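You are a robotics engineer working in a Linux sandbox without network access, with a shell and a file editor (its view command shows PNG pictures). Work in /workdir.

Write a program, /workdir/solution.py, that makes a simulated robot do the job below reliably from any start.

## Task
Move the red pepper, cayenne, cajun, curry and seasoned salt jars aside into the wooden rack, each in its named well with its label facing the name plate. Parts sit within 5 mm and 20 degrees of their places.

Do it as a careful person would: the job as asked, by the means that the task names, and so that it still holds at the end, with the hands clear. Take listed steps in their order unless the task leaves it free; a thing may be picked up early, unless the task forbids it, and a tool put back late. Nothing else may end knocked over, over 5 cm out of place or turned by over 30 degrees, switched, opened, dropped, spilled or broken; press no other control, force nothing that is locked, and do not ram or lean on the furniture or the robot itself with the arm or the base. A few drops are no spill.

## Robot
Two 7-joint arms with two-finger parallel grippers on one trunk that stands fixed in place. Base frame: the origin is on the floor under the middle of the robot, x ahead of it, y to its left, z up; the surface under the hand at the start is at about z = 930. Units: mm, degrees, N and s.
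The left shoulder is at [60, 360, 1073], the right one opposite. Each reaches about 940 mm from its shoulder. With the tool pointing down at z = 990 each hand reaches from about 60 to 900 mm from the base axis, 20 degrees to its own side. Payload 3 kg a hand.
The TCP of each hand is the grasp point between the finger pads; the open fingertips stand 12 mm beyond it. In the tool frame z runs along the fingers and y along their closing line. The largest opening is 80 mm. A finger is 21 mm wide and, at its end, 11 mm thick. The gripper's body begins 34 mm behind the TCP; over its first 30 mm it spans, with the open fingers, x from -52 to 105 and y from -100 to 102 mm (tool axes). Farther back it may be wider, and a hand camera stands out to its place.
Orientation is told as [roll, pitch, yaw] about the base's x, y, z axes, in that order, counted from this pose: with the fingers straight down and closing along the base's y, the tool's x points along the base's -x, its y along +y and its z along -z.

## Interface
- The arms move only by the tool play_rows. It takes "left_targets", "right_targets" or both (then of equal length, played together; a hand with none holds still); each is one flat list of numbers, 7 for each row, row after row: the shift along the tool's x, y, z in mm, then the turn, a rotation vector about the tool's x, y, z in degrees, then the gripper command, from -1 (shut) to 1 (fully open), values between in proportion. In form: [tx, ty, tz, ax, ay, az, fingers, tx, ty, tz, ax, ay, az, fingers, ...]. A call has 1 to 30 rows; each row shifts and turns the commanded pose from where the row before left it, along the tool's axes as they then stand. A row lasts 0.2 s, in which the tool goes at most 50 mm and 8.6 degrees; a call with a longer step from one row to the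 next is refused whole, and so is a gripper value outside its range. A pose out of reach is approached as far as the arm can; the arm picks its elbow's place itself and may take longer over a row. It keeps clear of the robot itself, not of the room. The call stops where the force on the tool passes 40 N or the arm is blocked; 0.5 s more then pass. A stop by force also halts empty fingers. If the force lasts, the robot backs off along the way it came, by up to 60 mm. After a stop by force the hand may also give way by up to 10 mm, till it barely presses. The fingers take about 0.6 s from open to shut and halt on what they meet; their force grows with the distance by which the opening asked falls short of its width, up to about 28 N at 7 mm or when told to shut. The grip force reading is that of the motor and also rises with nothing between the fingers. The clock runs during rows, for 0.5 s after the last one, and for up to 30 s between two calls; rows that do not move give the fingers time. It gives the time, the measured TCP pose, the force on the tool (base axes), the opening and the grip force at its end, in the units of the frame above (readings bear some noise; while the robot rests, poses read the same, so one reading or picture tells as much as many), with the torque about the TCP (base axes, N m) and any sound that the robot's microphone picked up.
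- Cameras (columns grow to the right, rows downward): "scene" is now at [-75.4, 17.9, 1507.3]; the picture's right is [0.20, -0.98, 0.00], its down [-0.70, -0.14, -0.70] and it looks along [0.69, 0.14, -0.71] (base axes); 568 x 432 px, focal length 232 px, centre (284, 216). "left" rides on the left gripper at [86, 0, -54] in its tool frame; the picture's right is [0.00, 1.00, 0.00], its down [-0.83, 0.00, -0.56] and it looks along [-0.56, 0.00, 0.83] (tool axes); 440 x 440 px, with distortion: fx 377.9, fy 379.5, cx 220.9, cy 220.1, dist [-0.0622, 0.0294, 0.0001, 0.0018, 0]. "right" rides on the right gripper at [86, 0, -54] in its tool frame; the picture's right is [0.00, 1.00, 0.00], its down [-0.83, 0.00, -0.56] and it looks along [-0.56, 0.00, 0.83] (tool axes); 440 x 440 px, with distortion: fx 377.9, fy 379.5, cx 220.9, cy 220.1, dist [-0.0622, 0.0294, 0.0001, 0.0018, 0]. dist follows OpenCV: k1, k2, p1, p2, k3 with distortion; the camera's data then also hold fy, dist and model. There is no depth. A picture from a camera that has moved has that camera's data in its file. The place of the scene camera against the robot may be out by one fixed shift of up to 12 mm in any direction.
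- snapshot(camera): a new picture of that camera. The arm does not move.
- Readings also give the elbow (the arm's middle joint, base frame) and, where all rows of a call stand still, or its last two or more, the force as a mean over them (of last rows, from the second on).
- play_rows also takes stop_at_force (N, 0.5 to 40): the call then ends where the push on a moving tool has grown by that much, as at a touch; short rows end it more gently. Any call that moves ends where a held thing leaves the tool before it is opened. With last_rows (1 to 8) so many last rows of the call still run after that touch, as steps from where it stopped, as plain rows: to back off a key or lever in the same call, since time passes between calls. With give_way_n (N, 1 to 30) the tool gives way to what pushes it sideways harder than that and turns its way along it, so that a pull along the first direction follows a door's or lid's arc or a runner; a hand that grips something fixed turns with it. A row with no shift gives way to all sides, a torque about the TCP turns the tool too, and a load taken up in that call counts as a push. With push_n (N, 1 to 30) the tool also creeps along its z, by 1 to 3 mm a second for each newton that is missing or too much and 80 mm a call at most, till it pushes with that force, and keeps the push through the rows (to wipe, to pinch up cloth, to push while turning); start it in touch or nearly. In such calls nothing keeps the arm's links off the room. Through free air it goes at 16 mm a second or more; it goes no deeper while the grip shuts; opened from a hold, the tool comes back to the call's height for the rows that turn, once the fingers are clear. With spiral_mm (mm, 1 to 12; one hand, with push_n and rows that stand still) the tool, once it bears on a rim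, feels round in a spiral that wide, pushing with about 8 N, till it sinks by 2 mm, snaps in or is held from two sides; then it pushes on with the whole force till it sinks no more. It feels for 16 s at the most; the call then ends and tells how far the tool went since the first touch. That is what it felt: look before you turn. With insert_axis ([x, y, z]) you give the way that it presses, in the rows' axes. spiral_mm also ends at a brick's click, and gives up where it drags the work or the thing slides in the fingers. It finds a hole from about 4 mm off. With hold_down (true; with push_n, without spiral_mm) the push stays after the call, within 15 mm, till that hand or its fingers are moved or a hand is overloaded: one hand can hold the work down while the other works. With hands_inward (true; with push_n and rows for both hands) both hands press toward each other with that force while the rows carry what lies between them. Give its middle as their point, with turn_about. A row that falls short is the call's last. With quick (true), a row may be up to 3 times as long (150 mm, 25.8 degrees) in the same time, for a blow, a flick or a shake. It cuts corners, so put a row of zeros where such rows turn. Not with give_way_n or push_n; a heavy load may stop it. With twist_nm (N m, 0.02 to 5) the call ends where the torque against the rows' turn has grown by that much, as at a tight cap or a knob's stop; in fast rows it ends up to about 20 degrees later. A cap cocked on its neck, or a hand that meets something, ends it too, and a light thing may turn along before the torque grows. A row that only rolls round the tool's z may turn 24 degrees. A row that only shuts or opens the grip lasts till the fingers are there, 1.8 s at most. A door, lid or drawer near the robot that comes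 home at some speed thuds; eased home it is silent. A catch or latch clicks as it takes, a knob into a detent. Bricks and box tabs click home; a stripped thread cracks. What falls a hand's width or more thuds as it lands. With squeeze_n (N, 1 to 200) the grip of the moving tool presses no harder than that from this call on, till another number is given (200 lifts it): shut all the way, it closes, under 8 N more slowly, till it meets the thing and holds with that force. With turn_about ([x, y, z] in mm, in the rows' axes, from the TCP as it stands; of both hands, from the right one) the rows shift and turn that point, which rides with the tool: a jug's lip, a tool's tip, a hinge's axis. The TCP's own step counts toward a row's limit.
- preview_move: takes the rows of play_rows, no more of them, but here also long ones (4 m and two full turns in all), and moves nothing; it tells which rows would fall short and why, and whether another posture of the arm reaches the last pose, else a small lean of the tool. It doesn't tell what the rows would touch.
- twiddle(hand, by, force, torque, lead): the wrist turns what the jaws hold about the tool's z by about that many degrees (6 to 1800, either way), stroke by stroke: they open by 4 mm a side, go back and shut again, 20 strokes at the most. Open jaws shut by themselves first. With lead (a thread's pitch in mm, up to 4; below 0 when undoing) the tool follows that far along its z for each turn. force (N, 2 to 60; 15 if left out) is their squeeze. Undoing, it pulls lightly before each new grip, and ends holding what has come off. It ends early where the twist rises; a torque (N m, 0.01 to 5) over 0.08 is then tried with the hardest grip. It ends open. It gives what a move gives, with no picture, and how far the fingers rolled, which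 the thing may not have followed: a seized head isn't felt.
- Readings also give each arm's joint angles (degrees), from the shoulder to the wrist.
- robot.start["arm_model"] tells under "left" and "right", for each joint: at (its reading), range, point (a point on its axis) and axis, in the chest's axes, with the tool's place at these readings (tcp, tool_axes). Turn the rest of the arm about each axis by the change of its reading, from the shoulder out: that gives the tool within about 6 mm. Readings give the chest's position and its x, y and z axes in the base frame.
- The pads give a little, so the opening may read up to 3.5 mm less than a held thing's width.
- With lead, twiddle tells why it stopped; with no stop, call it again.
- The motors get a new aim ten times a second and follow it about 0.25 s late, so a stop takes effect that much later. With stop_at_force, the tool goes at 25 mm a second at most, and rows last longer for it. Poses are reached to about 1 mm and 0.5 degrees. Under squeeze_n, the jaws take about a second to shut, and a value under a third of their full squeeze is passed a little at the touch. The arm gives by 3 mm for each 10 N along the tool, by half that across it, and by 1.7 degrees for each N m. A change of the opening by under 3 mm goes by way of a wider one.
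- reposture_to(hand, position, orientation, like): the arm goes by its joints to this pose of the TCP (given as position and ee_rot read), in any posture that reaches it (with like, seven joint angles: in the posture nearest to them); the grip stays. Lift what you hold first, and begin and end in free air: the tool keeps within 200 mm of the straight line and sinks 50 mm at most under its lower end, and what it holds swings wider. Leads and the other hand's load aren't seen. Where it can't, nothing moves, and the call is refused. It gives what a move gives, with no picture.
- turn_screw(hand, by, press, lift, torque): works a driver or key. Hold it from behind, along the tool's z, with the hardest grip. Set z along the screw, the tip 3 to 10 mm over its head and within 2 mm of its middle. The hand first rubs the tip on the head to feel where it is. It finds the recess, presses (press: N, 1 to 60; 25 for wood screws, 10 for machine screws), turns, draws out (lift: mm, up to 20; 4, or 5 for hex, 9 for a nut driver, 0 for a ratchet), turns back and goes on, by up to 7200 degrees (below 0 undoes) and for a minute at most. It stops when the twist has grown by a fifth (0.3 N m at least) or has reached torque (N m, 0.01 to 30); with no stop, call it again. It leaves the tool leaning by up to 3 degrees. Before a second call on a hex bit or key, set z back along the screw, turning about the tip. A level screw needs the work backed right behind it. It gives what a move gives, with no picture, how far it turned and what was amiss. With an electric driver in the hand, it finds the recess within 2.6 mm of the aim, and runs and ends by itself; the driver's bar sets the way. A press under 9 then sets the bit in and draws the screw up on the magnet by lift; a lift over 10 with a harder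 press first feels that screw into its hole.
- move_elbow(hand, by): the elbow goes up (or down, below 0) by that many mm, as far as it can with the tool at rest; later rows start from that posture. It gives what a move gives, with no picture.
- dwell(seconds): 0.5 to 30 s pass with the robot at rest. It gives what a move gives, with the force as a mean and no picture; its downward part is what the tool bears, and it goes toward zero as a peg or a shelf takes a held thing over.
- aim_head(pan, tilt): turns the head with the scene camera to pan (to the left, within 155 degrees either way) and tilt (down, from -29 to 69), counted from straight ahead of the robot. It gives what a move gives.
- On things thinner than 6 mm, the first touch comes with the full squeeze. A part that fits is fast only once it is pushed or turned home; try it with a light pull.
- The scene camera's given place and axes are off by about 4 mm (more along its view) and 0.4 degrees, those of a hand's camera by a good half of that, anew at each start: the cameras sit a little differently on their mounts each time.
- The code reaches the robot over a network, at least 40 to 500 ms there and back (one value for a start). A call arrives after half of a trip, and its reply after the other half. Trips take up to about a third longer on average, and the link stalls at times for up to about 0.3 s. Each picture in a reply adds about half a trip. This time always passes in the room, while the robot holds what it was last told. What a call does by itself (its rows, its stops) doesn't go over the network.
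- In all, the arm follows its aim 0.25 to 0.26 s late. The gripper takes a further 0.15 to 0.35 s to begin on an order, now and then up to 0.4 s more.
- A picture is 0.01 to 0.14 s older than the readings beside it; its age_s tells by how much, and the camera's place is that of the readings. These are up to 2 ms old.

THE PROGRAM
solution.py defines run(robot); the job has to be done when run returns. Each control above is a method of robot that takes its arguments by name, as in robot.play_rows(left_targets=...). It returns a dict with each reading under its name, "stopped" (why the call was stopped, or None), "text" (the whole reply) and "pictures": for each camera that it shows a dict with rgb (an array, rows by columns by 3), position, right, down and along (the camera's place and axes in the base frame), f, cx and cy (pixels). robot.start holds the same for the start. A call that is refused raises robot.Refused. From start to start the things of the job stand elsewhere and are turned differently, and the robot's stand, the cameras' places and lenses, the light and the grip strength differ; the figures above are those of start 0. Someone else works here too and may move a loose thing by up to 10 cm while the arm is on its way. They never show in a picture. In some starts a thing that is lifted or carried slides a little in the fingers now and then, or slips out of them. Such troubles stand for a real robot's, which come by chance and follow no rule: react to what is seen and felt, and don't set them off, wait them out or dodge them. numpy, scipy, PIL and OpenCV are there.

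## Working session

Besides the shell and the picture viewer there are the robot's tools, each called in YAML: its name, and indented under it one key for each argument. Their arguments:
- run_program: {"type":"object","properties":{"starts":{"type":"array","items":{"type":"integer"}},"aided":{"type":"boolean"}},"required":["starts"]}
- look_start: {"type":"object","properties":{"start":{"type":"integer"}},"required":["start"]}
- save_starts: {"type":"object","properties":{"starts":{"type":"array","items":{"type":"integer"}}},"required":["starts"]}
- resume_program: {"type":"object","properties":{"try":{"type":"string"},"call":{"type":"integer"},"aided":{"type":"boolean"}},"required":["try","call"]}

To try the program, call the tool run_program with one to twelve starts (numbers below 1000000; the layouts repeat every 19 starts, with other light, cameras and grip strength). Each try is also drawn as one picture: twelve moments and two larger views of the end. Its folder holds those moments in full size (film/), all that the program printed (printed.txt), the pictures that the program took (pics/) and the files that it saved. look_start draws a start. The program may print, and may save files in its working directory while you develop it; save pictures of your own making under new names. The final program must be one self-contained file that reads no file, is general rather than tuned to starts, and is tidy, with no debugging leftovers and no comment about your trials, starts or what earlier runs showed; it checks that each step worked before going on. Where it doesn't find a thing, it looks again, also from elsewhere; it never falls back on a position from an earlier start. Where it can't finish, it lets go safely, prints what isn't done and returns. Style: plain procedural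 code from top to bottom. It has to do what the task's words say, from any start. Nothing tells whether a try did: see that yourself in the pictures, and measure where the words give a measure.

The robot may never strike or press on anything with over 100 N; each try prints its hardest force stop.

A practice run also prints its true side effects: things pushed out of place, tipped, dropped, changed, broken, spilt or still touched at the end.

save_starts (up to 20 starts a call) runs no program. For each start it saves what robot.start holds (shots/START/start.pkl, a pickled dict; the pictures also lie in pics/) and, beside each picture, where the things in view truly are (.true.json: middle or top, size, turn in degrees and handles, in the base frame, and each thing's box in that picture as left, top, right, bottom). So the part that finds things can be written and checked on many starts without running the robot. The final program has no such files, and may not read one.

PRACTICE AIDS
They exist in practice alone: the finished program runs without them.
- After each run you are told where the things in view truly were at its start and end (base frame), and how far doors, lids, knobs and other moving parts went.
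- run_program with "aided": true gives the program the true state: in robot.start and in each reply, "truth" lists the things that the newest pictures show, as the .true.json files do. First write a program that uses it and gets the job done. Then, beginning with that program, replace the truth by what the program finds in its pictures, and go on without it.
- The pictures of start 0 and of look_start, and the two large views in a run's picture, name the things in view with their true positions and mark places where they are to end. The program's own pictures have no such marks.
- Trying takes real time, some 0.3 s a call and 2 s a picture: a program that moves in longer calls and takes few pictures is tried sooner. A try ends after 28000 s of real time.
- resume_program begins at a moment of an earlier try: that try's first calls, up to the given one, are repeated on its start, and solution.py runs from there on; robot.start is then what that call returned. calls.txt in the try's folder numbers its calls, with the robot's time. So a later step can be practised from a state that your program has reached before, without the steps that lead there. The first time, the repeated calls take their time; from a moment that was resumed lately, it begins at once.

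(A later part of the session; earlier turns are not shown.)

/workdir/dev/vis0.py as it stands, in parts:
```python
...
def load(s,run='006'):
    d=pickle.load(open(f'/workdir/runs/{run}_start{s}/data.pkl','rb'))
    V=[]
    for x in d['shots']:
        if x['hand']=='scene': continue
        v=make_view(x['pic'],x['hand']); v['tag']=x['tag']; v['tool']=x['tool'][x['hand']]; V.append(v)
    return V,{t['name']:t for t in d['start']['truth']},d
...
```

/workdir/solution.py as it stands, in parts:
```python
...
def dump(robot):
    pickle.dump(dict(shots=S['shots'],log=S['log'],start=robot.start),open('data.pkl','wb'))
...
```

View /workdir/start0/pics/000_scene.png

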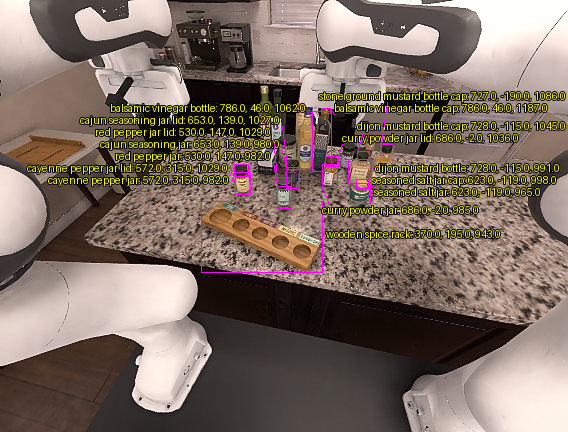

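```bash
cd /workdir; cat dev/summ.py; python3 dev/summ.py 2>&1 | head -60; python3 - <<'E'
import pickle,json
d=pickle.load(open('runs/006_start19/data.pkl','rb'))
print(json.dumps(d['start']['arm_model']))
for t in d['start']['truth']: print(t)
print(d['start'].keys())
E
```

```text
import json,pickle,numpy as np,cv2
for s in range(19):
    t=json.load(open(f'shots/{s}/pics/000_scene.true.json'))['things']
    st=pickle.load(open(f'shots/{s}/start.pkl','rb'))
    print('---',s,st['left_position'],st['right_position'],st['left_ee_rot'],st['right_ee_rot'],st['head pan, tilt'], st['pictures']['scene']['f'], st['pictures']['left']['f'],st['pictures']['right']['f'])
    for x in t:
        if 'lid' in x['name'] or 'cap' in x['name']: continue
        print('   ',x['name'],x['centre'],x['size'],x['yaw'],x['foot_top_z'], {k:v for k,v in x.items() if k not in('name','centre','size','yaw','foot_top_z','box','tilt')})
ims=[]
for s in range(19):
    st=pickle.load(open(f'shots/{s}/start.pkl','rb'))
    im=st['pictures']['scene']['rgb'][80:330,130:450]
    im=cv2.resize(im,None,fx=2,fy=2,interpolation=cv2.INTER_CUBIC)
    cv2.putText(im,str(s),(5,25),0,1,(255,255,0),2)
    ims.append(im)
ims.append(ims[0]*0)
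for k in range(4):
    sub=ims[k*6:k*6+6]
    while len(sub)<6: sub.append(ims[0]*0)
    cv2.imwrite(f'dev/sc{k}.png',np.vstack([np.hstack(sub[:3]),np.hstack(sub[3:])])[:,:,::-1])
--- 0 [424.2, 456.2, 1264.8] [534.5, 5.4, 1248.7] [0.0, 0.0, 0.0] [0.0, 0.0, 0.0] [11.4, 45.3] 232.5 377.9 377.9
    wooden spice rack [370.0, 195.0, 943.0] [384.0, 106.0, 26.0] 73.0 [930.0, 956.0] {}
    red pepper jar [530.0, 147.0, 982.0] [48.0, 48.0, 103.0] 158.0 [930.0, 1033.0] {}
    cayenne pepper jar [572.0, 315.0, 982.0] [48.0, 48.0, 103.0] -66.0 [930.0, 1033.0] {}
    cajun seasoning jar [653.0, 139.0, 980.0] [47.0, 47.0, 101.0] 55.0 [930.0, 1031.0] {}
    curry powder jar [686.0, -2.0, 985.0] [48.0, 48.0, 110.0] 88.0 [930.0, 1040.0] {}
    seasoned salt jar [623.0, -119.0, 965.0] [69.0, 69.0, 71.0] -75.0 [930.0, 1001.0] {}
    balsamic vinegar bottle [786.0, 46.0, 1062.0] [54.0, 54.0, 264.0] -93.0 [930.0, 1194.0] {}
    dijon mustard bottle [728.0, -115.0, 991.0] [74.0, 46.0, 121.0] -89.0 [930.0, 1051.0] {}
--- 1 [554.3, 330.2, 1201.7] [553.2, -167.0, 1232.6] [0.0, 0.0, 0.0] [0.0, 0.0, 0.0] [6.7, 43.7] 236.2 377.9 377.9
    wooden spice rack [479.0, 318.0, 943.0] [384.0, 106.0, 26.0] 47.0 [930.0, 956.0] {}
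    red pepper jar [687.0, -263.0, 982.0] [48.0, 48.0, 103.0] -37.0 [930.0, 1033.0] {}
    cayenne pepper jar [652.0, 45.0, 982.0] [48.0, 48.0, 103.0] 44.0 [930.0, 1033.0] {}
    cajun seasoning jar [833.0, -453.0, 980.0] [47.0, 47.0, 101.0] -87.0 [930.0, 1031.0] {}
    curry powder jar [737.0, -389.0, 985.0] [48.0, 48.0, 110.0] 165.0 [930.0, 1040.0] {}
    seasoned salt jar [452.0, -40.0, 965.0] [69.0, 69.0, 71.0] -46.0 [930.0, 1001.0] {}
    dijon mustard bottle [778.0, -216.0, 991.0] [74.0, 46.0, 121.0] -89.0 [930.0, 1051.0] {}
    stone ground mustard bottle [776.0, -290.0, 1011.0] [72.0, 43.0, 162.0] -92.0 [930.0, 1092.0] {}
--- 2 [444.1, 363.6, 1204.6] [559.4, -16.3, 1247.3] [0.0, 0.0, 0.0] [0.0, 0.0, 0.0] [18.8, 40.6] 287.1 377.9 377.9
    wooden spice rack [681.0, 399.0, 943.0] [384.0, 106.0, 26.0] 77.0 [930.0, 956.0] {}
    red pepper jar [824.0, 19.0, 982.0] [48.0, 48.0, 103.0] 7.0 [930.0, 1033.0] {}
    cayenne pepper jar [597.0, 131.0, 982.0] [48.0, 48.0, 103.0] 177.0 [930.0, 1033.0] {}
    cajun seasoning jar [693.0, 51.0, 980.0] [47.0, 47.0, 101.0] -162.0 [930.0, 1031.0] {}
    curry powder jar [805.0, 148.0, 985.0] [48.0, 48.0, 110.0] 26.0 [930.0, 1040.0] {}
    seasoned salt jar [453.0, 59.0, 965.0] [69.0, 69.0, 71.0] 131.0 [930.0, 1001.0] {}
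    dijon mustard bottle [828.0, -66.0, 991.0] [74.0, 46.0, 121.0] -89.0 [930.0, 1051.0] {}
    stone ground mustard bottle [826.0, -140.0, 1011.0] [72.0, 43.0, 162.0] -92.0 [930.0, 1092.0] {}
--- 3 [592.1, 354.9, 1228.4] [539.1, -148.5, 1253.4] [0.0, 0.0, 0.0] [0.0, 0.0, 0.0] [5.7, 42.6] 221.3 377.9 377.9
    wooden spice rack [502.0, 352.0, 943.0] [384.0, 106.0, 26.0] 7.0 [930.0, 956.0] {}
    red pepper jar [551.0, 9.0, 982.0] [48.0, 48.0, 103.0] 89.0 [930.0, 1033.0] {}
    cayenne pepper jar [600.0, 198.0, 982.0] [48.0, 48.0, 103.0] 143.0 [930.0, 1033.0] {}
    cajun seasoning jar [690.0, 58.0, 980.0] [47.0, 47.0, 101.0] -18.0 [930.0, 1031.0] {}
    curry powder jar [714.0, -358.0, 985.0] [48.0, 48.0, 110.0] -171.0 [930.0, 1040.0] {}
    seasoned salt jar [691.0, -146.0, 965.0] [69.0, 69.0, 71.0] 152.0 [930.0, 1001.0] {}
    butter block [801.0, 259.0, 986.0] [61.0, 104.0, 37.0] -91.0 [968.0, 1005.0] {}
    stone ground mustard bottle [776.0, -190.0, 1011.0] [72.0, 43.0, 162.0] -92.0 [930.0, 1092.0] {}
--- 4 [430.7, 389.0, 1230.3] [484.9, 15.3, 1229.7] [0.0, 0.0, 0.0] [0.0, 0.0, 0.0] [11.5, 42.3] 251.1 377.9 377.9
    wooden spice rack [425.0, 394.0, 943.0] [384.0, 106.0, 26.0] 89.0 [930.0, 956.0] {}
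    red pepper jar [558.0, 166.0, 982.0] [48.0, 48.0, 103.0] -18.0 [930.0, 1033.0] {}
    cayenne pepper jar [586.0, 315.0, 982.0] [48.0, 48.0, 103.0] -144.0 [930.0, 1033.0] {}
    cajun seasoning jar [581.0, -83.0, 980.0] [47.0, 47.0, 101.0] -84.0 [930.0, 1031.0] {}
    curry powder jar [753.0, -300.0, 985.0] [48.0, 48.0, 110.0] -156.0 [930.0, 1040.0] {}
    seasoned salt jar [625.0, -190.0, 965.0] [69.0, 69.0, 71.0] -35.0 [930.0, 1001.0] {}
    balsamic vinegar bottle [786.0, 45.0, 1062.0] [54.0, 54.0, 264.0] -93.0 [930.0, 1194.0] {}
    dijon mustard bottle [728.0, -116.0, 991.0] [74.0, 46.0, 121.0] -89.0 [930.0, 1051.0] {}
    white wine vinegar bottle [791.0, 109.0, 1062.0] [68.0, 68.0, 264.0] -85.0 [930.0, 1194.0] {}
    stone ground mustard bottle [726.0, -190.0, 1011.0] [72.0, 43.0, 162.0] -92.0 [930.0, 1092.0] {}
--- 5 [384.3, 547.3, 1208.6] [482.3, 47.5, 1268.9] [0.0, 0.0, 0.0] [0.0, 0.0, 0.0] [23.5, 41.2] 276.5 377.9 377.9
    wooden spice rack [428.0, 426.0, 943.0] [384.0, 106.0, 26.0] -98.0 [930.0, 956.0] {}
    red pepper jar [602.0, 360.0, 982.0] [48.0, 48.0, 103.0] 97.0 [930.0, 1033.0] {}
    cayenne pepper jar [609.0, 223.0, 982.0] [48.0, 48.0, 103.0] -71.0 [930.0, 1033.0] {}
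    cajun seasoning jar [524.0, 184.0, 980.0] [47.0, 47.0, 101.0] -97.0 [930.0, 1031.0] {}
    curry powder jar [693.0, 56.0, 985.0] [48.0, 48.0, 110.0] -66.0 [930.0, 1040.0] {}
    seasoned salt jar [530.0, 27.0, 965.0] [69.0, 69.0, 71.0] 32.0 [930.0, 1001.0] {}
    balsamic vinegar bottle [787.0, 95.0, 1062.0] [54.0, 54.0, 264.0] -93.0 [930.0, 1194.0] {}
    dijon mustard bottle [728.0, -66.0, 991.0] [74.0, 46.0, 121.0] -89.0 [930.0, 1051.0] {}
--- 6 [523.0, 377.5, 1252.4] [615.0, -72.7, 1208.6] [0.0, 0.0, 0.0] [0.0, 0.0, 0.0] [19.5, 44.7] 219.5 377.9 377.9
    wooden spice rack [526.0, 362.0, 943.0] [384.0, 106.0, 26.0] -55.0 [930.0, 956.0] {}
    red pepper jar [699.0, -57.0, 982.0] [48.0, 48.0, 103.0] 45.0 [930.0, 1033.0] {}
    cayenne pepper jar [738.0, 46.0, 982.0] [48.0, 48.0, 103.0] -79.0 [930.0, 1033.0] {}
{"left": {"at": [-6.89, -36.42, -3.82, 136.12, -2.3, 80.24, -9.58], "range": [[-164.0, 164.0], [-99.0, 99.0], [-164.0, 164.0], [6.0, 174.0], [-164.0, 164.0], [-33.0, 179.0], [-209.0, 119.0]], "point": [[60.0, 360.0, 0.0], [60.0, 360.0, 0.0], [-126.2, 337.5, 254.3], [-61.1, 350.9, 303.2], [325.3, 419.4, 319.3], [325.3, 419.4, 319.3], [412.0, 434.1, 212.3]], "axis": [[0.0, 0.0, -1.0], [-0.12, 0.9928, 0.0], [0.5894, 0.0712, -0.8047], [-0.1729, 0.9841, -0.0395], [-0.9718, -0.1639, 0.1695], [-0.1663, 0.9861, 0.0], [0.0, 0.0, 1.0]], "slides": [false, false, false, false, false, false, false], "tcp": [412.0, 434.1, 112.3], "tool_axes": [[-1.0, 0.0001, 0.0], [0.0001, 1.0, 0.0], [0.0, 0.0, -1.0]]}, "right": {"at": [21.79, 0.8, 7.58, 96.14, -0.11, 83.06, 29.38], "range": [[-164.0, 164.0], [-99.0, 99.0], [-164.0, 164.0], [6.0, 174.0], [-164.0, 164.0], [-33.0, 179.0], [-209.0, 119.0]], "point": [[60.0, -360.0, 0.0], [60.0, -360.0, 0.0], [64.1, -358.4, 316.0], [136.0, -317.9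, 314.8], [476.9, -126.1, 350.3], [476.9, -126.1, 350.3], [553.6, -82.9, 243.3]], "axis": [[0.0, 0.0, 1.0], [-0.3712, 0.9286, 0.0], [0.013, 0.0052, 0.9999], [-0.4905, 0.8715, 0.0018], [0.865, 0.4871, -0.1208], [-0.4907, 0.8713, -0.0001], [0.0001, 0.0, -1.0]], "slides": [false, false, false, false, false, false, false], "tcp": [553.6, -82.9, 143.3], "tool_axes": [[-1.0, 0.0, -0.0001], [0.0, 1.0, 0.0], [0.0001, 0.0, -1.0]]}}
{'name': 'wooden spice rack', 'centre': [370.0, 195.0, 943.0], 'size': [384.0, 106.0, 26.0], 'yaw': 73.0, 'tilt': 0, 'foot_top_z': [930.0, 956.0]}
{'name': 'red pepper jar', 'centre': [530.0, 147.0, 982.0], 'size': [48.0, 48.0, 103.0], 'yaw': 158.0, 'tilt': 0, 'foot_top_z': [930.0, 1033.0]}
{'name': 'cayenne pepper jar', 'centre': [572.0, 315.0, 982.0], 'size': [48.0, 48.0, 103.0], 'yaw': -66.0, 'tilt': 0, 'foot_top_z': [930.0, 1033.0]}
{'name': 'cajun seasoning jar', 'centre': [653.0, 139.0, 980.0], 'size': [47.0, 47.0, 101.0], 'yaw': 55.0, 'tilt': 0, 'foot_top_z': [930.0, 1031.0]}
{'name': 'curry powder jar', 'centre': [686.0, -2.0, 985.0], 'size': [48.0, 48.0, 110.0], 'yaw': 88.0, 'tilt': 0, 'foot_top_z': [930.0, 1040.0]}
{'name': 'seasoned salt jar', 'centre': [623.0, -119.0, 965.0], 'size': [69.0, 69.0, 71.0], 'yaw': -75.0, 'tilt': 0, 'foot_top_z': [930.0, 1001.0]}
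{'name': 'seasoned salt jar cap', 'centre': [623.0, -119.0, 998.0], 'size': [38.0, 37.0, 13.0], 'yaw': -75.0, 'tilt': 0, 'foot_top_z': [991.0, 1004.0]}
{'name': 'curry powder jar lid', 'centre': [686.0, -2.0, 1036.0], 'size': [45.0, 44.0, 14.0], 'yaw': 88.0, 'tilt': 0, 'foot_top_z': [1029.0, 1043.0]}
{'name': 'stone ground mustard bottle cap', 'centre': [727.0, -190.0, 1086.0], 'size': [35.0, 34.0, 19.0], 'yaw': -92.0, 'tilt': 0, 'foot_top_z': [1076.0, 1095.0]}
{'name': 'dijon mustard bottle cap', 'centre': [728.0, -115.0, 1045.0], 'size': [40.0, 40.0, 20.0], 'yaw': -89.0, 'tilt': 0, 'foot_top_z': [1035.0, 1055.0]}
{'name': 'cayenne pepper jar lid', 'centre': [572.0, 315.0, 1029.0], 'size': [49.0, 49.0, 16.0], 'yaw': -66.0, 'tilt': 0, 'foot_top_z': [1021.0, 1037.0]}
{'name': 'balsamic vinegar bottle cap', 'centre': [786.0, 46.0, 1187.0], 'size': [33.0, 33.0, 21.0], 'yaw': -93.0, 'tilt': 0, 'foot_top_z': [1176.0, 1197.0]}
{'name': 'dijon mustard bottle', 'centre': [728.0, -115.0, 991.0], 'size': [74.0, 46.0, 121.0], 'yaw': -89.0, 'tilt': 0, 'foot_top_z': [930.0, 1051.0]}
{'name': 'stone ground mustard bottle', 'centre': [727.0, -190.0, 1011.0], 'size': [72.0, 43.0, 162.0], 'yaw': -92.0, 'tilt': 0, 'foot_top_z': [930.0, 1092.0]}
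{'name': 'red pepper jar lid', 'centre': [530.0, 147.0, 1029.0], 'size': [49.0, 49.0, 16.0], 'yaw': 158.0, 'tilt': 0, 'foot_top_z': [1021.0, 1037.0]}
{'name': 'white wine vinegar bottle cap', 'centre': [791.0, 109.0, 1188.0], 'size': [33.0, 32.0, 20.0], 'yaw': -85.0, 'tilt': 0, 'foot_top_z': [1178.0, 1198.0]}
dict_keys(['stopped', 'text', 'time', 'left_position', 'left_ee_rot', 'left_wrist_force', 'left_moment', 'left_opening', 'left_grip_force', 'left_joint angles', 'left_elbow', 'right_position', 'right_ee_rot', 'right_wrist_force', 'right_moment', 'right_opening', 'right_grip_force', 'right_joint angles', 'right_elbow', 'chest position', 'chest axes', 'head pan, tilt', 'truth', 'pictures', 'arm_model'])
```

```bash
cd /workdir; cat > dev/lay.py <<'E'
import json,glob,numpy as np,cv2,pickle
L={}
for s in range(19):
    T={}
    for f in glob.glob(f'/workdir/shots/{s}/pics/*.true.json'):
        for t in json.load(open(f))['things']: T[t['name']]=t
    L[s]=T
if __name__=='__main__':
    ims=[]
    for s,T in L.items():
        im=np.full((320,480,3),255,'u1'); k=.38
        P=lambda p:(int(240-(p[1]-80)*k),int(320-(p[0]-150)*k))
        for n,t in T.items():
            if n.endswith(('lid','cap')): continue
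            col={'red pepper jar':(0,160,0),'cayenne pepper jar':(0,200,200),'cajun seasoning jar':(200,0,0),'curry powder jar':(0,0,200),'seasoned salt jar':(100,100,0)}.get(n,(120,120,120))
            a=np.radians(t['yaw']); u=np.array([np.cos(a),np.sin(a)]); v=np.array([np.sin(a),-np.cos(a)]); c=np.array(t['centre'][:2])
            if n.endswith('jar') and col!=(120,120,120):
                cv2.circle(im,P(c),int(t['size'][0]/2*k),col,-1); cv2.line(im,P(c),P(c+v*50),col,1)
            else:
                cv2.polylines(im,[np.array([P(c+u*i*t['size'][0]/2+v*j*t['size'][1]/2) for i,j in((1,1),(1,-1),(-1,-1),(-1,1))])],True,col,1)
                if 'rack' in n:
                    for uu,cc in zip((-156,-84,-12,60,144),((0,160,0),(0,200,200),(200,0,0),(0,0,200),(100,100,0))): cv2.circle(im,P(c+u*uu-9.5*v),9,cc,1); cv2.line(im,P(c+u*uu+25*v),P(c+u*uu+50*v),cc,2)
                else: cv2.putText(im,str(int(t['foot_top_z'][1]-930)),P(c),0,.35,(0,0,0))
        cv2.putText(im,str(s),(5,20),0,.7,(0,0,0),2); cv2.rectangle(im,(0,0),(479,319),(0,0,0))
        for y in(-360,0,360): cv2.circle(im,P((160,y)),3,(0,0,0),-1)
        ims.append(im)
    ims.append(ims[0]*0)
    cv2.imwrite('/workdir/dev/t.png',np.vstack([np.hstack(ims[i:i+4]) for i in range(0,20,4)]))
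E
python3 dev/lay.py
```

```text
(no output)
```

View /workdir/dev/t.png

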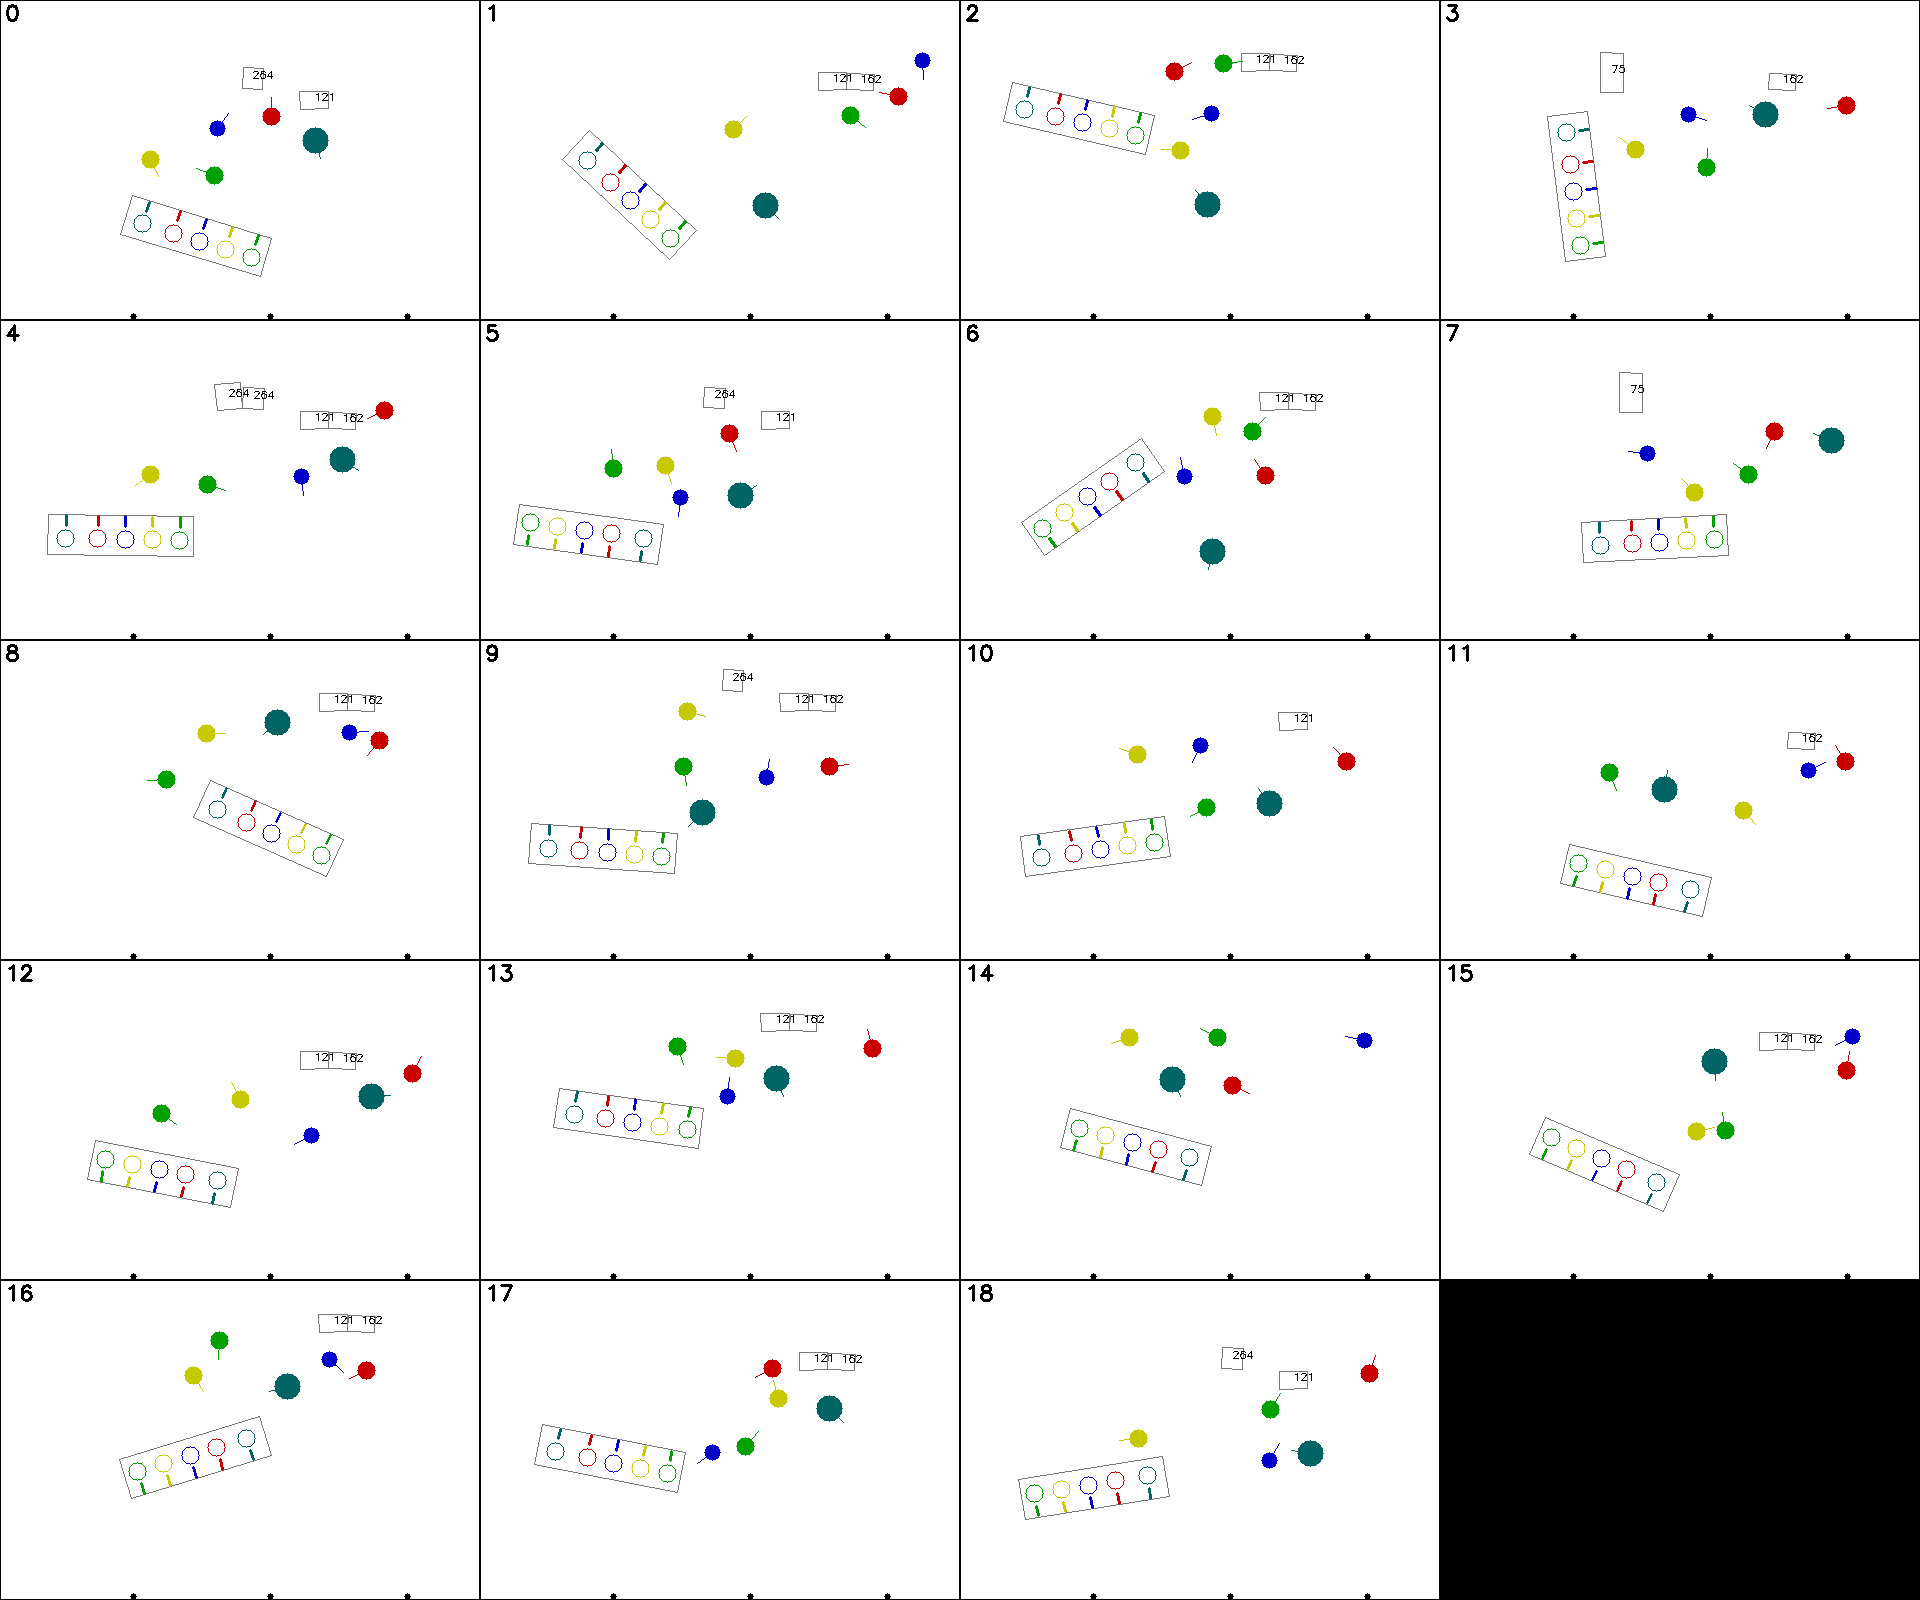

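```bash
mkdir -p /workdir/src; cd /workdir; cat > src/a_head.py <<'E'
"""Put five spice jars into their named wells of the wooden rack, labels to the name plates.

The hand cameras survey the counter, calibrate themselves on its grain and map the clutter.
Jars and rack are found by matching pictures of their surfaces to the camera views. Each jar is
gripped by the lid, turned, and lowered into its well by touch; every step is checked and redone
from what is seen if it did not work.

Units are mm, degrees and N. A thing's place is (rotation, foot point), its x axis pointing to
the label or the name plates. A tool pose is (x, y, z, yaw, tilt) with a level closing line.
"""
import base64
import itertools

import cv2
import numpy as np
from scipy import ndimage
from scipy.optimize import least_squares, minimize
from scipy.spatial.transform import Rotation

COUNTER = 930.0
UP = np.array([0.0, 0.0, 1.0])
SIDE = {"left": 1, "right": -1}

# well: place along the rack; tips: lowest height of the fingertips; lid: width between the pads;
# bulk: (radius, from, to) cylinders; outline: (r0, z0, r1, z1) of the opaque parts.
SHAKER = dict(height=107, lid=48, tips=83, label=(12, 82), bulk=[(24.5, 0, 107)],
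              outline=[(24, 9, 24, 84), (24.3, 91, 24.3, 106)])
JARS = {
    "red pepper": dict(SHAKER, well=-156),
    "cayenne": dict(SHAKER, well=-84),
    "cajun": dict(well=-12, height=104, lid=47, tips=80, label=(18, 78), bulk=[(24, 0, 104)],
                  outline=[(21.5, 3, 21.5, 15), (23.7, 18, 23.7, 78), (23.7, 91, 23.7, 103)]),
    "curry": dict(well=60, height=113, lid=44, tips=90, label=(6, 78),
                  bulk=[(25.5, 0, 86), (22.5, 86, 113)], flats=(23.4, 24, 21.5, 24) * 2,
                  outline=[(24, 4, 24, 79), (22, 79, 18, 88), (22.3, 99, 22.3, 112.5),
                           (22, 113, 4, 113)]),
    "seasoned salt": dict(well=144, height=74, lid=37, tips=59, label=(3, 47),
                          bulk=[(35, 0, 55), (19, 55, 74)],
                          outline=[(33, 2.5, 34.6, 8.5), (34.6, 8.5, 34.6, 41.5),
                                   (34.6, 41.5, 32, 47.5), (18.8, 61.5, 18.8, 73.5),
                                   (18.5, 74, 3.5, 74)]),
}
RACK_SIZE = np.array([106.0, 384.0, 26.0])
WELL_ROW = -9.5
WELL_FLOOR = 6.0

# Undistorted hand camera, and the part of its picture that open fingers leave free.
PIXELS, FOCAL, CENTRE = 440, 378.0, 220.0
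LENS = np.array([[FOCAL, 0, CENTRE], [0, FOCAL, CENTRE], [0, 0, 1]])
BESIDE_FINGERS = np.ones((PIXELS, PIXELS), np.uint8)
BESIDE_FINGERS[310:, :105] = BESIDE_FINGERS[310:, 335:] = 0

# Grid of the clutter map.
CELL = 5.0
GRID_X = np.arange(180, 1080, CELL)
GRID_Y = np.arange(-650, 750, CELL)
GRID_Z = np.arange(COUNTER + 10, 1300, CELL)

# Surface pictures: texel size, columns round a jar, and the scale of their 8-bit log colours.
TEXEL = 1.5
COLUMNS = 96
COLOUR_SCALE = np.array([70.0, 120.0, 120.0])
E
cat > src/b_vision.py <<'E'


# ---------------------------------------------------------------- camera views

def turn(axis, degrees):
    """Rotation matrix about a unit axis."""
    return Rotation.from_rotvec(np.asarray(axis) * degrees, degrees=True).as_matrix()


def make_view(picture, hand):
    """Undistort a hand camera's picture and note where it was taken."""
    lens = np.array([[picture["f"], 0, picture["cx"]], [0, picture["fy"], picture["cy"]], [0, 0, 1]])
    maps = cv2.initUndistortRectifyMap(lens, np.array(picture["dist"]), None, LENS,
                                       (PIXELS, PIXELS), cv2.CV_32FC1)
    rgb = cv2.remap(picture["rgb"], *maps, cv2.INTER_CUBIC, borderMode=cv2.BORDER_REPLICATE)
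    axes = Rotation.from_matrix([picture["right"], picture["down"], picture["along"]]).as_matrix()
    return dict(hand=hand, rgb=rgb, axes=axes, eye=np.array(picture["position"]), free=BESIDE_FINGERS)


def remounted(view, mount):
    """The view with its camera shifted and turned by the six numbers of a mount correction."""
    axes = Rotation.from_rotvec(mount[3:], degrees=True).as_matrix() @ view["axes"]
    return dict(view, axes=axes, eye=view["eye"] + mount[:3] @ view["axes"])


def log_colour(rgb):
    """Log brightness, red over green and blue over green."""
    log = np.log(rgb.astype(np.float32) + 12)
    return np.dstack([log.mean(2), log[..., 0] - log[..., 1], log[..., 2] - log[..., 1]])


def counter_colour(views):
    """The commonest colour in the views, which serves as the camera's grey card."""
    return np.median([np.median(log_colour(v["rgb"][:300:3, ::3]), (0, 1)) for v in views], 0)


def developed(view, camera):
    """The view with the camera's calibration and colour balance applied."""
    return dict(remounted(view, camera["mount"]), colour=log_colour(view["rgb"]) - camera["grey"])


def project(view, points):
    """Pixel coordinates of points."""
    seen = (points - view["eye"]) @ view["axes"].T
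    return seen[..., :2] / np.maximum(seen[..., 2:], 1) * FOCAL + CENTRE


def on_counter(view, pixels, height):
    """Where the rays of pixels meet a level plane."""
    rays = np.column_stack([(pixels - CENTRE) / FOCAL, np.ones(len(pixels))]) @ view["axes"]
    return view["eye"] + rays * ((height - view["eye"][2]) / rays[:, 2:])


def plan_homography(view, height, step):
    """Maps cells of a level grid over the counter to pixels."""
    corner = np.array([GRID_X[0], GRID_Y[0], height]) - view["eye"]
    return LENS @ view["axes"] @ np.column_stack([[step, 0, 0], [0, step, 0], corner])


def warp(image, homography, size, how=cv2.INTER_LINEAR):
    return cv2.warpPerspective(image, homography, size, flags=how | cv2.WARP_INVERSE_MAP)


def from_above(view, image, height, step=CELL):
    """An image laid on a level plane, and where on that plane the camera has a steep view."""
    size = (int(len(GRID_X) * CELL / step), int(len(GRID_Y) * CELL / step))
    homography = plan_homography(view, height, step)
    x = GRID_X[0] + step * np.arange(size[0])[None] - view["eye"][0]
    y = GRID_Y[0] + step * np.arange(size[1])[:, None] - view["eye"][1]
    drop, along = view["eye"][2] - height, view["axes"][2]
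    steep = (np.hypot(x, y) < 1.6 * drop) & (x * along[0] + y * along[1] > drop * along[2])
    return warp(image, homography, size), steep & (warp(view["free"], homography, size) > 0)


def grain_matches(views):
    """Pixel pairs that show the same patch of the counter in two views."""
    step, plans = 1.25, []
    for view in views:
        grey, seen = from_above(view, cv2.cvtColor(view["rgb"], cv2.COLOR_RGB2GRAY), COUNTER, step)
        grey = cv2.GaussianBlur(grey.astype(np.float32), (0, 0), 1) + 15
        grain = np.clip(128 + 80 * np.log(grey / cv2.GaussianBlur(grey, (0, 0), 8)), 0, 255)
        plans.append((grain.astype(np.uint8), cv2.erode(seen.astype(np.uint8), np.ones((31, 31))),
                      plan_homography(view, COUNTER, step)))
    matches = []
    for i, j in itertools.combinations(range(len(views)), 2):
        spots = 24 * np.argwhere((plans[i][1] & plans[j][1])[::24, ::24])[:, ::-1].astype(np.float32)
        if len(spots) < 15:
            continue
        moved, found, error = cv2.calcOpticalFlowPyrLK(plans[i][0], plans[j][0], spots, None,
                                                       winSize=(23, 23), maxLevel=2)
        good = (found.ravel() > 0) & (error.ravel() < 9) & (np.linalg.norm(moved - spots, axis=1) < 10)
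        if good.sum() >= 12:
            matches.append((i, j, cv2.perspectiveTransform(spots[None, good], plans[i][2])[0],
                            cv2.perspectiveTransform(moved[None, good], plans[j][2])[0]))
    return matches


def calibrate(views):
    """Mount corrections and grey cards of both cameras, such that all views agree on the counter."""
    matches = grain_matches(views)

    def mismatch(mounts):
        moved = [remounted(v, mounts[:6] if v["hand"] == "left" else mounts[6:]) for v in views]
        gaps = [(on_counter(moved[i], a, COUNTER) - on_counter(moved[j], b, COUNTER))[:, :2].ravel()
                for i, j, a, b in matches]
        return np.concatenate(gaps + [0.1 * mounts])

    mounts = least_squares(mismatch, np.zeros(12), loss="cauchy", f_scale=0.5).x.reshape(2, 6)
    return {hand: dict(mount=mount, grey=counter_colour([v for v in views if v["hand"] == hand]))
            for hand, mount in zip(SIDE, mounts)}


# ---------------------------------------------------------------- clutter map

def stereo(first, second):
    """Two depth maps from a pair of views taken side by side."""
    if (second["eye"] - first["eye"]) @ first["axes"][0] < 0:
        first, second = second, first
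    base = np.linalg.norm(second["eye"] - first["eye"])
    right = (second["eye"] - first["eye"]) / base
    down = np.cross(first["axes"][2], right)
    down /= np.linalg.norm(down)
    axes = np.array([right, down, np.cross(right, down)])
    images, free = [], []
    for view in (first, second):
        homography = LENS @ view["axes"] @ axes.T @ np.linalg.inv(LENS)
        images.append(warp(cv2.GaussianBlur(view["rgb"], (0, 0), 0.7), homography, (PIXELS, PIXELS)))
        free.append(warp(view["free"], homography, (PIXELS, PIXELS)) > 0)
    span = 144
    matcher = cv2.StereoSGBM_create(0, span, 5, P1=400, P2=2400, uniquenessRatio=8, preFilterCap=31,
                                    speckleWindowSize=80, speckleRange=2, mode=cv2.STEREO_SGBM_MODE_HH)

    def disparity(*pair):
        return matcher.compute(*[np.pad(image, ((0, 0), (span, 0), (0, 0))) for image in pair])[:, span:] / 16

    shifts = [disparity(*images), disparity(images[1][:, ::-1], images[0][:, ::-1])[:, ::-1]]
    rows, columns = np.indices((PIXELS, PIXELS))
    maps = []
    for k, view in enumerate((first, second)):
        twin = np.rint(columns + (2 * k - 1) * shifts[k]).astype(int)
        good = (twin >= 0) & (twin < PIXELS) & (shifts[k] > 5) & free[k]
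        twin = np.clip(twin, 0, PIXELS - 1)
        good &= free[1 - k][rows, twin] & (abs(shifts[1 - k][rows, twin] - shifts[k]) < 1.2)
        grey = cv2.cvtColor(images[k], cv2.COLOR_RGB2GRAY).astype(np.float32)
        detail = cv2.blur(abs(cv2.Sobel(grey, -1, 1, 0)), (11, 11)) / (cv2.blur(grey, (11, 11)) + 30)
        depth = np.where(good, FOCAL * base / np.maximum(shifts[k], 1), np.inf).astype(np.float32)
        depth = np.where(good & (detail > 0.048), cv2.erode(depth, np.ones((3, 3))), 0)
        maps.append(dict(axes=axes, eye=view["eye"], depth=depth, base=base))
    return maps


def height_map(pairs):
    """Height of whatever stands on each cell, and which cells are seen to be bare counter."""
    passes = np.zeros((len(GRID_Z), len(GRID_Y), len(GRID_X)), np.uint8)
    hits = np.zeros_like(passes)
    floor = np.zeros(passes.shape[1:], np.uint8)
    for depths in (m for pair in pairs for m in stereo(*pair)):
        eye, along = depths["eye"], depths["axes"][2]
        level = (GRID_X[None] - eye[0]) * along[0] + (GRID_Y[:, None] - eye[1]) * along[1]
        for k, z in enumerate([COUNTER, *GRID_Z], -1):
            seen = warp(depths["depth"], plan_homography(depths, z, CELL), level.shape[::-1], cv2.INTER_NEAREST)
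            own = (level + (z - eye[2]) * along[2]).astype(np.float32)
            slack = 4 + own * own * np.float32(0.5 / FOCAL / depths["base"])
            valid = (seen > 0) & (own > 40)
            hit = valid & (abs(seen - own) < slack)
            if k < 0:
                floor += hit
            else:
                hits[k] += hit
                passes[k] += valid & (seen > own + slack)
    free = ndimage.minimum_filter1d((passes >= 2) & (passes > 2 * hits), 3, axis=0, origin=-1)
    solid = (hits >= 3) & (passes <= hits)
    under_free = np.where(free.any(0), GRID_Z[free.argmax(0)] - CELL, GRID_Z[-1])
    top = np.where(solid.any(0), GRID_Z[::-1][solid[::-1].argmax(0)], COUNTER)
    nearby_top = ndimage.maximum_filter(ndimage.grey_opening(top, 2), 25)
    heights = np.maximum(np.minimum(under_free, nearby_top + 15), ndimage.grey_opening(top, 2))
    bare = ndimage.binary_closing(floor >= 2, iterations=2)
    return heights, bare


# ---------------------------------------------------------------- finding jars and rack

def jar_surface(jar):
    """Points, normals and areas of a jar's opaque surface, as rows by columns."""
    angle = 2 * np.pi * np.arange(COLUMNS) / COLUMNS
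    points, normals, areas = [], [], []
    for r0, z0, r1, z1 in jar["outline"]:
        length = np.hypot(r1 - r0, z1 - z0)
        count = int(round(length / TEXEL))
        for part in (np.arange(count) + 0.5) / count:
            radius, facing = np.full(COLUMNS, r0 + (r1 - r0) * part), angle
            if "flats" in jar and z1 <= jar["label"][1] + 1:
                faces = np.arange(8) * np.pi / 4
                reach = np.array(jar["flats"])[:, None] / np.maximum(np.cos(angle - faces[:, None]), 1e-6)
                radius, facing = reach.min(0), faces[reach.argmin(0)]
            rise, shrink = (z1 - z0) / length, (r0 - r1) / length
            height = np.full(COLUMNS, z0 + (z1 - z0) * part)
            points.append(np.column_stack([radius * np.cos(angle), radius * np.sin(angle), height]))
            normals.append(np.column_stack([rise * np.cos(facing), rise * np.sin(facing), np.full(COLUMNS, shrink)]))
            areas.append(radius * 2 * np.pi / COLUMNS * length / count / np.cos(angle - facing))
    return [np.array(part, np.float32) for part in (points, normals, areas)]


def rack_surface():
    """Points, normals and areas of the rack's top."""
    x, y = np.meshgrid(*[np.arange(1.5 - side / 2, side / 2 - 1, TEXEL) for side in RACK_SIZE[:2]], indexing="ij")
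    points = np.dstack([x, y, np.full_like(x, RACK_SIZE[2])])
    return [np.array(part, np.float32) for part in (points, 0 * points + UP, 0 * x + TEXEL ** 2)]


def blur(image, sigma):
    return cv2.GaussianBlur(image, (0, 0), sigma)


def make_model(name):
    """What a jar or the rack looks like: its surface with the colours from the embedded picture."""
    points, normals, areas = jar_surface(JARS[name]) if name in JARS else rack_surface()
    coded = cv2.imdecode(np.frombuffer(base64.b64decode(SURFACES[name]), np.uint8), cv2.IMREAD_COLOR)
    colours = ((coded - 128.0) / COLOUR_SCALE).astype(np.float32)
    low, high = JARS[name]["label"] if name in JARS else (0, np.inf)
    printed = (points[..., 2] > low) & (points[..., 2] < high)
    return dict(name=name, points=points, normals=normals, areas=areas, colours=colours, printed=printed,
                middle=JARS[name]["height"] / 2 * UP if name in JARS else RACK_SIZE[2] * UP)


def colour_evidence(seen, expected):
    """Log odds that seen colours are the expected ones rather than the grey, speckled counter."""
    ours = np.square(seen - expected) @ np.float32([1 / 0.3 ** 2, 1 / 0.08 ** 2, 1 / 0.09 ** 2])
    grey = np.square(seen) @ np.float32([1 / 0.45 ** 2, 1 / 0.04 ** 2, 1 / 0.045 ** 2])
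    return np.log((np.exp(-ours / 2) + 0.03) / (2.5 * np.exp(-grey / 2) + 0.08))


def make_judge(model, views, near, smear):
    """A function that rates a place of the model against the views, all blurred by `smear` mm.

    It gives the colour evidence, the correlation of the printed detail, and the share in sight.
    """
    thin = 2 if smear > 2 else 1
    points, normals, areas, printed = (model[k][::thin, ::thin] for k in ("points", "normals", "areas", "printed"))
    colours = blur(model["colours"], max(smear / TEXEL, 0.3))[::thin, ::thin]
    shape, wide = areas.shape, (4 + 1.5 * smear) / TEXEL / thin
    points, normals = points.reshape(-1, 3), normals.reshape(-1, 3)
    emphasis = np.float32([1, 2, 2])
    images = []
    for view in views:
        scale = FOCAL / np.linalg.norm(view["eye"] - near)
        image = blur(view["colour"], max(np.hypot(smear, 0.5) * scale, 0.5))
        images.append((np.dstack([image, view["free"].astype(np.float32)]), min(scale, 1.5)))

    def judge(place):
        rotation, foot = place
        sums = np.zeros(6)
        for view, (image, scale) in zip(views, images):
            axes = (view["axes"] @ rotation).T.astype(np.float32)
            rays = points @ axes + (view["axes"] @ (foot - view["eye"])).astype(np.float32)
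            facing = -np.einsum("ij,ij->i", rays, normals @ axes) / np.sqrt(np.einsum("ij,ij->i", rays, rays))
            pixels = rays[:, :2] / np.maximum(rays[:, 2:], 1) * FOCAL + CENTRE
            sample = cv2.remap(image, pixels.reshape(*shape, 2), None, cv2.INTER_LINEAR)
            full = areas * np.maximum(facing.reshape(shape) - 0.1, 0) * np.float32(scale ** 2)
            weight = full * (sample[..., 3] > 0.99)
            seen = sample[..., :3].copy()
            gain = (weight * (seen[..., 0] - colours[..., 0])).sum() / (weight.sum() + 1)
            evidence = colour_evidence(seen, colours + np.float32([np.clip(gain, -0.35, 0.35), 0, 0]))
            inked = (weight * printed)[..., None]
            spread = blur(inked, wide)[..., None] + 1e-6
            a, b = ((c - blur(c * inked, wide) / spread) * emphasis for c in (seen, colours))
            sums += [(weight * evidence).sum(), (inked * a * b).sum(), (inked * a * a).sum(),
                     (inked * b * b).sum(), weight.sum(), full.sum()]
        return sums[0] / (sums[4] + 1), sums[1] / np.sqrt(sums[2] * sums[3] + 1e-6), sums[4] / (sums[5] + 1)

    return judge


def merit(rating):
    """One number for a judge's rating."""
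    evidence, correlation, share = rating
    return (evidence / 3 + correlation) * min(1, share / 0.2)


def nudged(model, place, twist):
    """The place shifted by twist[:3] and turned about the model's middle by twist[3:]."""
    rotation, foot = place
    turned = Rotation.from_rotvec(twist[3:], degrees=True).as_matrix() @ rotation
    return turned, foot + twist[:3] + (rotation - turned) @ model["middle"]


def freedoms(model, place):
    """The ways in which a thing can shift and turn while it rests as it does, as rows of twists."""
    axis = place[0][:, 2]
    ways = [[1, 0, 0, 0, 0, 0], [0, 1, 0, 0, 0, 0], [0, 0, 0, *axis * (2.5 if model["name"] in JARS else 0.4)]]
    return np.array(ways if axis[2] > 0.999 else ways + [[0, 0, 0, 0, 0, 1.5]], float)


def polish(model, judge, place, ways, step):
    """The best rated place near a given one."""
    simplex = step * np.vstack([np.zeros(len(ways)), np.eye(len(ways))])
    best = minimize(lambda x: -merit(judge(nudged(model, place, x @ ways))), simplex[0], method="Nelder-Mead",
                    options=dict(initial_simplex=simplex, xatol=step / 12, fatol=0.01, maxfev=70 * len(ways)))
    return nudged(model, place, best.x @ ways)


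def fit(model, views, place, ways=None):
    """Refine a place from coarse to fine; gives it with its rating."""
    for smear, step in ((2.5, 2.5), (0.7, 0.8)):
        judge = make_judge(model, views, place[1] + place[0] @ model["middle"], smear)
        place = polish(model, judge, place, freedoms(model, place) if ways is None else ways, step)
    return place, judge(place)
E
cat > dev/mktex0.py <<'E'
import sys; sys.path.insert(0,'/workdir/dev')
import numpy as np, cv2, pickle
tex=pickle.load(open('/workdir/dev/tex1.pkl','rb'))
tex['rack']=np.zeros((70,255,3),'f4')
pickle.dump(tex,open('/workdir/dev/tex.pkl','wb'))
E
cat > dev/build.py <<'E'
import sys,glob,pickle,base64,textwrap,numpy as np,cv2
def build(dev=False,out='/workdir/solution.py'):
    tex=pickle.load(open('/workdir/dev/tex.pkl','rb'))
    s=''.join(open(f).read() for f in sorted(glob.glob('/workdir/src/[a-y]_*.py')))
    s+='\n\n# ---------------------------------------------------------------- surface pictures (PNG, log colours)\n\nSURFACES = {\n'
    for n,t in tex.items():
        q=np.clip(np.rint(t*np.array([70.,120,120])/2)*2+128,0,255).astype('u1')
        b=base64.b64encode(cv2.imencode('.png',q,[cv2.IMWRITE_PNG_COMPRESSION,9])[1].tobytes()).decode()
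        s+=f'    "{n}": """\n'+'\n'.join(textwrap.wrap(b,116))+'""",\n'
    s+='}\n'
    if dev: s+=open('/workdir/src/z_dev.py').read()
    open(out,'w').write(s)
if __name__=='__main__':
    build(False,'/workdir/dev/sol.py')
    if 'dev' in sys.argv: build(True)
    if 'final' in sys.argv: build(False)
E
python3 dev/mktex0.py; python3 dev/build.py; cat > dev/d6.py <<'E'
import sys; sys.path.insert(0,'/workdir/dev')
import pickle,os,time,numpy as np,cv2
from sol import *
np.set_printoptions(linewidth=200,suppress=True,precision=2)
TRUE={'red pepper':'red pepper jar','cayenne':'cayenne pepper jar','cajun':'cajun seasoning jar','curry':'curry powder jar','seasoned salt':'seasoned salt jar','rack':'wooden spice rack'}
GOOD=[19,20,21,22,23,28,30,34,35]
def load6(s):
    d=pickle.load(open(f'/workdir/runs/006_start{s}/data.pkl','rb'))
    V=[dict(make_view(x['pic'],x['hand']),tag=x['tag']) for x in d['shots'] if x['hand']!='scene']
    fn=f'/workdir/dev/cam{s}.pkl'
    if not os.path.exists(fn): pickle.dump(calibrate([v for v in V if len(v['tag'][0])==1]),open(fn,'wb'))
    cam=pickle.load(open(fn,'rb'))
    T={t['name']:t for t in d['start']['truth']}
    return [developed(v,cam[v['hand']]) for v in V],{n:(turn(UP,T[k]['yaw']-90),np.array(T[k]['centre'][:2]+[930.])) for n,k in TRUE.items()}
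def unlog(c):
    g=c[...,0]-(c[...,1]+c[...,2])/3
    return np.clip(np.exp(np.stack([g+c[...,1],g,g+c[...,2]],-1)+4.75)-12,0,255).astype('u1')
def err(a,b):
    return np.r_[a[1]-b[1],Rotation.from_matrix(a[0]@b[0].T).as_rotvec(degrees=True)]
E
cat > dev/mkrack.py <<'E'
from d6 import *
P,N,A=rack_surface(); print(P.shape)
def sample(v,place):
    W=P@place[0].T+place[1]; px=project(v,W).astype('f4')
    c=cv2.remap(blur(v['colour'],.5),px,None,cv2.INTER_LINEAR); ok=cv2.remap(cv2.erode(v['free'],np.ones((3,3)),borderValue=0),px,None,cv2.INTER_NEAREST)>0
    d=v['eye']-W; r=np.linalg.norm(d,axis=-1)
    return c,ok*(d[...,2]/r)**2*(350/r)**4*(r<600)
D=[load6(s) for s in GOOD]
D=[([v for v in V if sample(v,T['rack'])[1].mean()>.05],T['rack']) for V,T in D]
places=[p for V,p in D]
for it in range(3):
    cs,ws=zip(*[sample(v,p) for (V,_),p in zip(D,places) for v in V]); c=np.array(cs); w=np.array(ws)[...,None]
    m=(c*w).sum(0)/w.sum(0)
    for k in range(4):
        gain=((c-m)[...,:1]*w).sum((1,2),keepdims=True)/w.sum((1,2),keepdims=True); cc=c-gain*[1,0,0]
        ww=w/(1+(((cc-m)/[.3,.08,.08])**2).sum(-1,keepdims=True)/3)**2; m=(cc*ww).sum(0)/ww.sum(0)
    model=dict(name='rack',points=P,normals=N,areas=A,colours=m.astype('f4'),printed=A>0,middle=26*UP)
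    if it==2: break
    fits=[fit(model,V[:8],p) for (V,_),p in zip(D,places)]
    E=np.array([np.r_[(f[0][1]-p[1])@p[0],err(f[0],p)[5]] for f,(V,p) in zip(fits,D)]); print(np.c_[E,[f[1] for f in fits]])
    e=E.mean(0); places=[(f[0][0]@turn(UP,-e[3]),f[0][1]-f[0][0]@e[:3]) for f in fits]
tex=pickle.load(open('/workdir/dev/tex.pkl','rb')); tex['rack']=m.astype('f4'); pickle.dump(tex,open('/workdir/dev/tex.pkl','wb'))
cv2.imwrite('/workdir/dev/t.png',cv2.resize(unlog(m)[:,:,::-1],None,fx=5,fy=5,interpolation=cv2.INTER_CUBIC))
E
cd dev; time python3 mkrack.py; python3 build.py; ls -la sol.py
```

```text
(69, 255, 3)
[[-0.62  0.92  0.   -0.19  2.22  0.9   0.59]
 [ 0.45 -1.06  0.   -0.12  2.11  0.85  0.72]
 [ 0.96 -0.99  0.   -0.14  2.21  0.85  0.86]
 [-0.83 -0.34  0.   -0.27  2.12  0.86  0.62]
 [ 0.37  0.85  0.   -0.06  2.17  0.88  0.64]
 [ 1.29 -0.79  0.    0.02  2.31  0.91  0.58]
 [ 0.83 -1.39  0.   -0.54  2.17  0.88  0.75]
 [-0.41  1.68  0.    0.03  2.16  0.85  0.66]
 [ 0.06  0.41  0.    0.05  2.01  0.84  0.74]]
[[-0.89  1.05  0.   -0.08  2.22  0.9   0.58]
 [ 0.23 -0.95  0.    0.03  2.11  0.86  0.72]
 [ 0.75 -0.87  0.    0.02  2.2   0.85  0.86]
 [-1.04 -0.26  0.   -0.14  2.11  0.86  0.62]
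 [ 0.16  0.98  0.    0.09  2.18  0.89  0.63]
 [ 1.07 -0.65  0.    0.15  2.32  0.92  0.58]
 [ 0.59 -1.32  0.   -0.39  2.18  0.88  0.75]
 [-0.6   1.76  0.    0.18  2.16  0.85  0.66]
 [-0.18  0.42  0.    0.18  2.    0.83  0.74]]
-rw-r--r-- 1 agent agent 69748 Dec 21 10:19 sol.py
real	2m39.396s
user	2m36.494s
sys	0m41.594s
```

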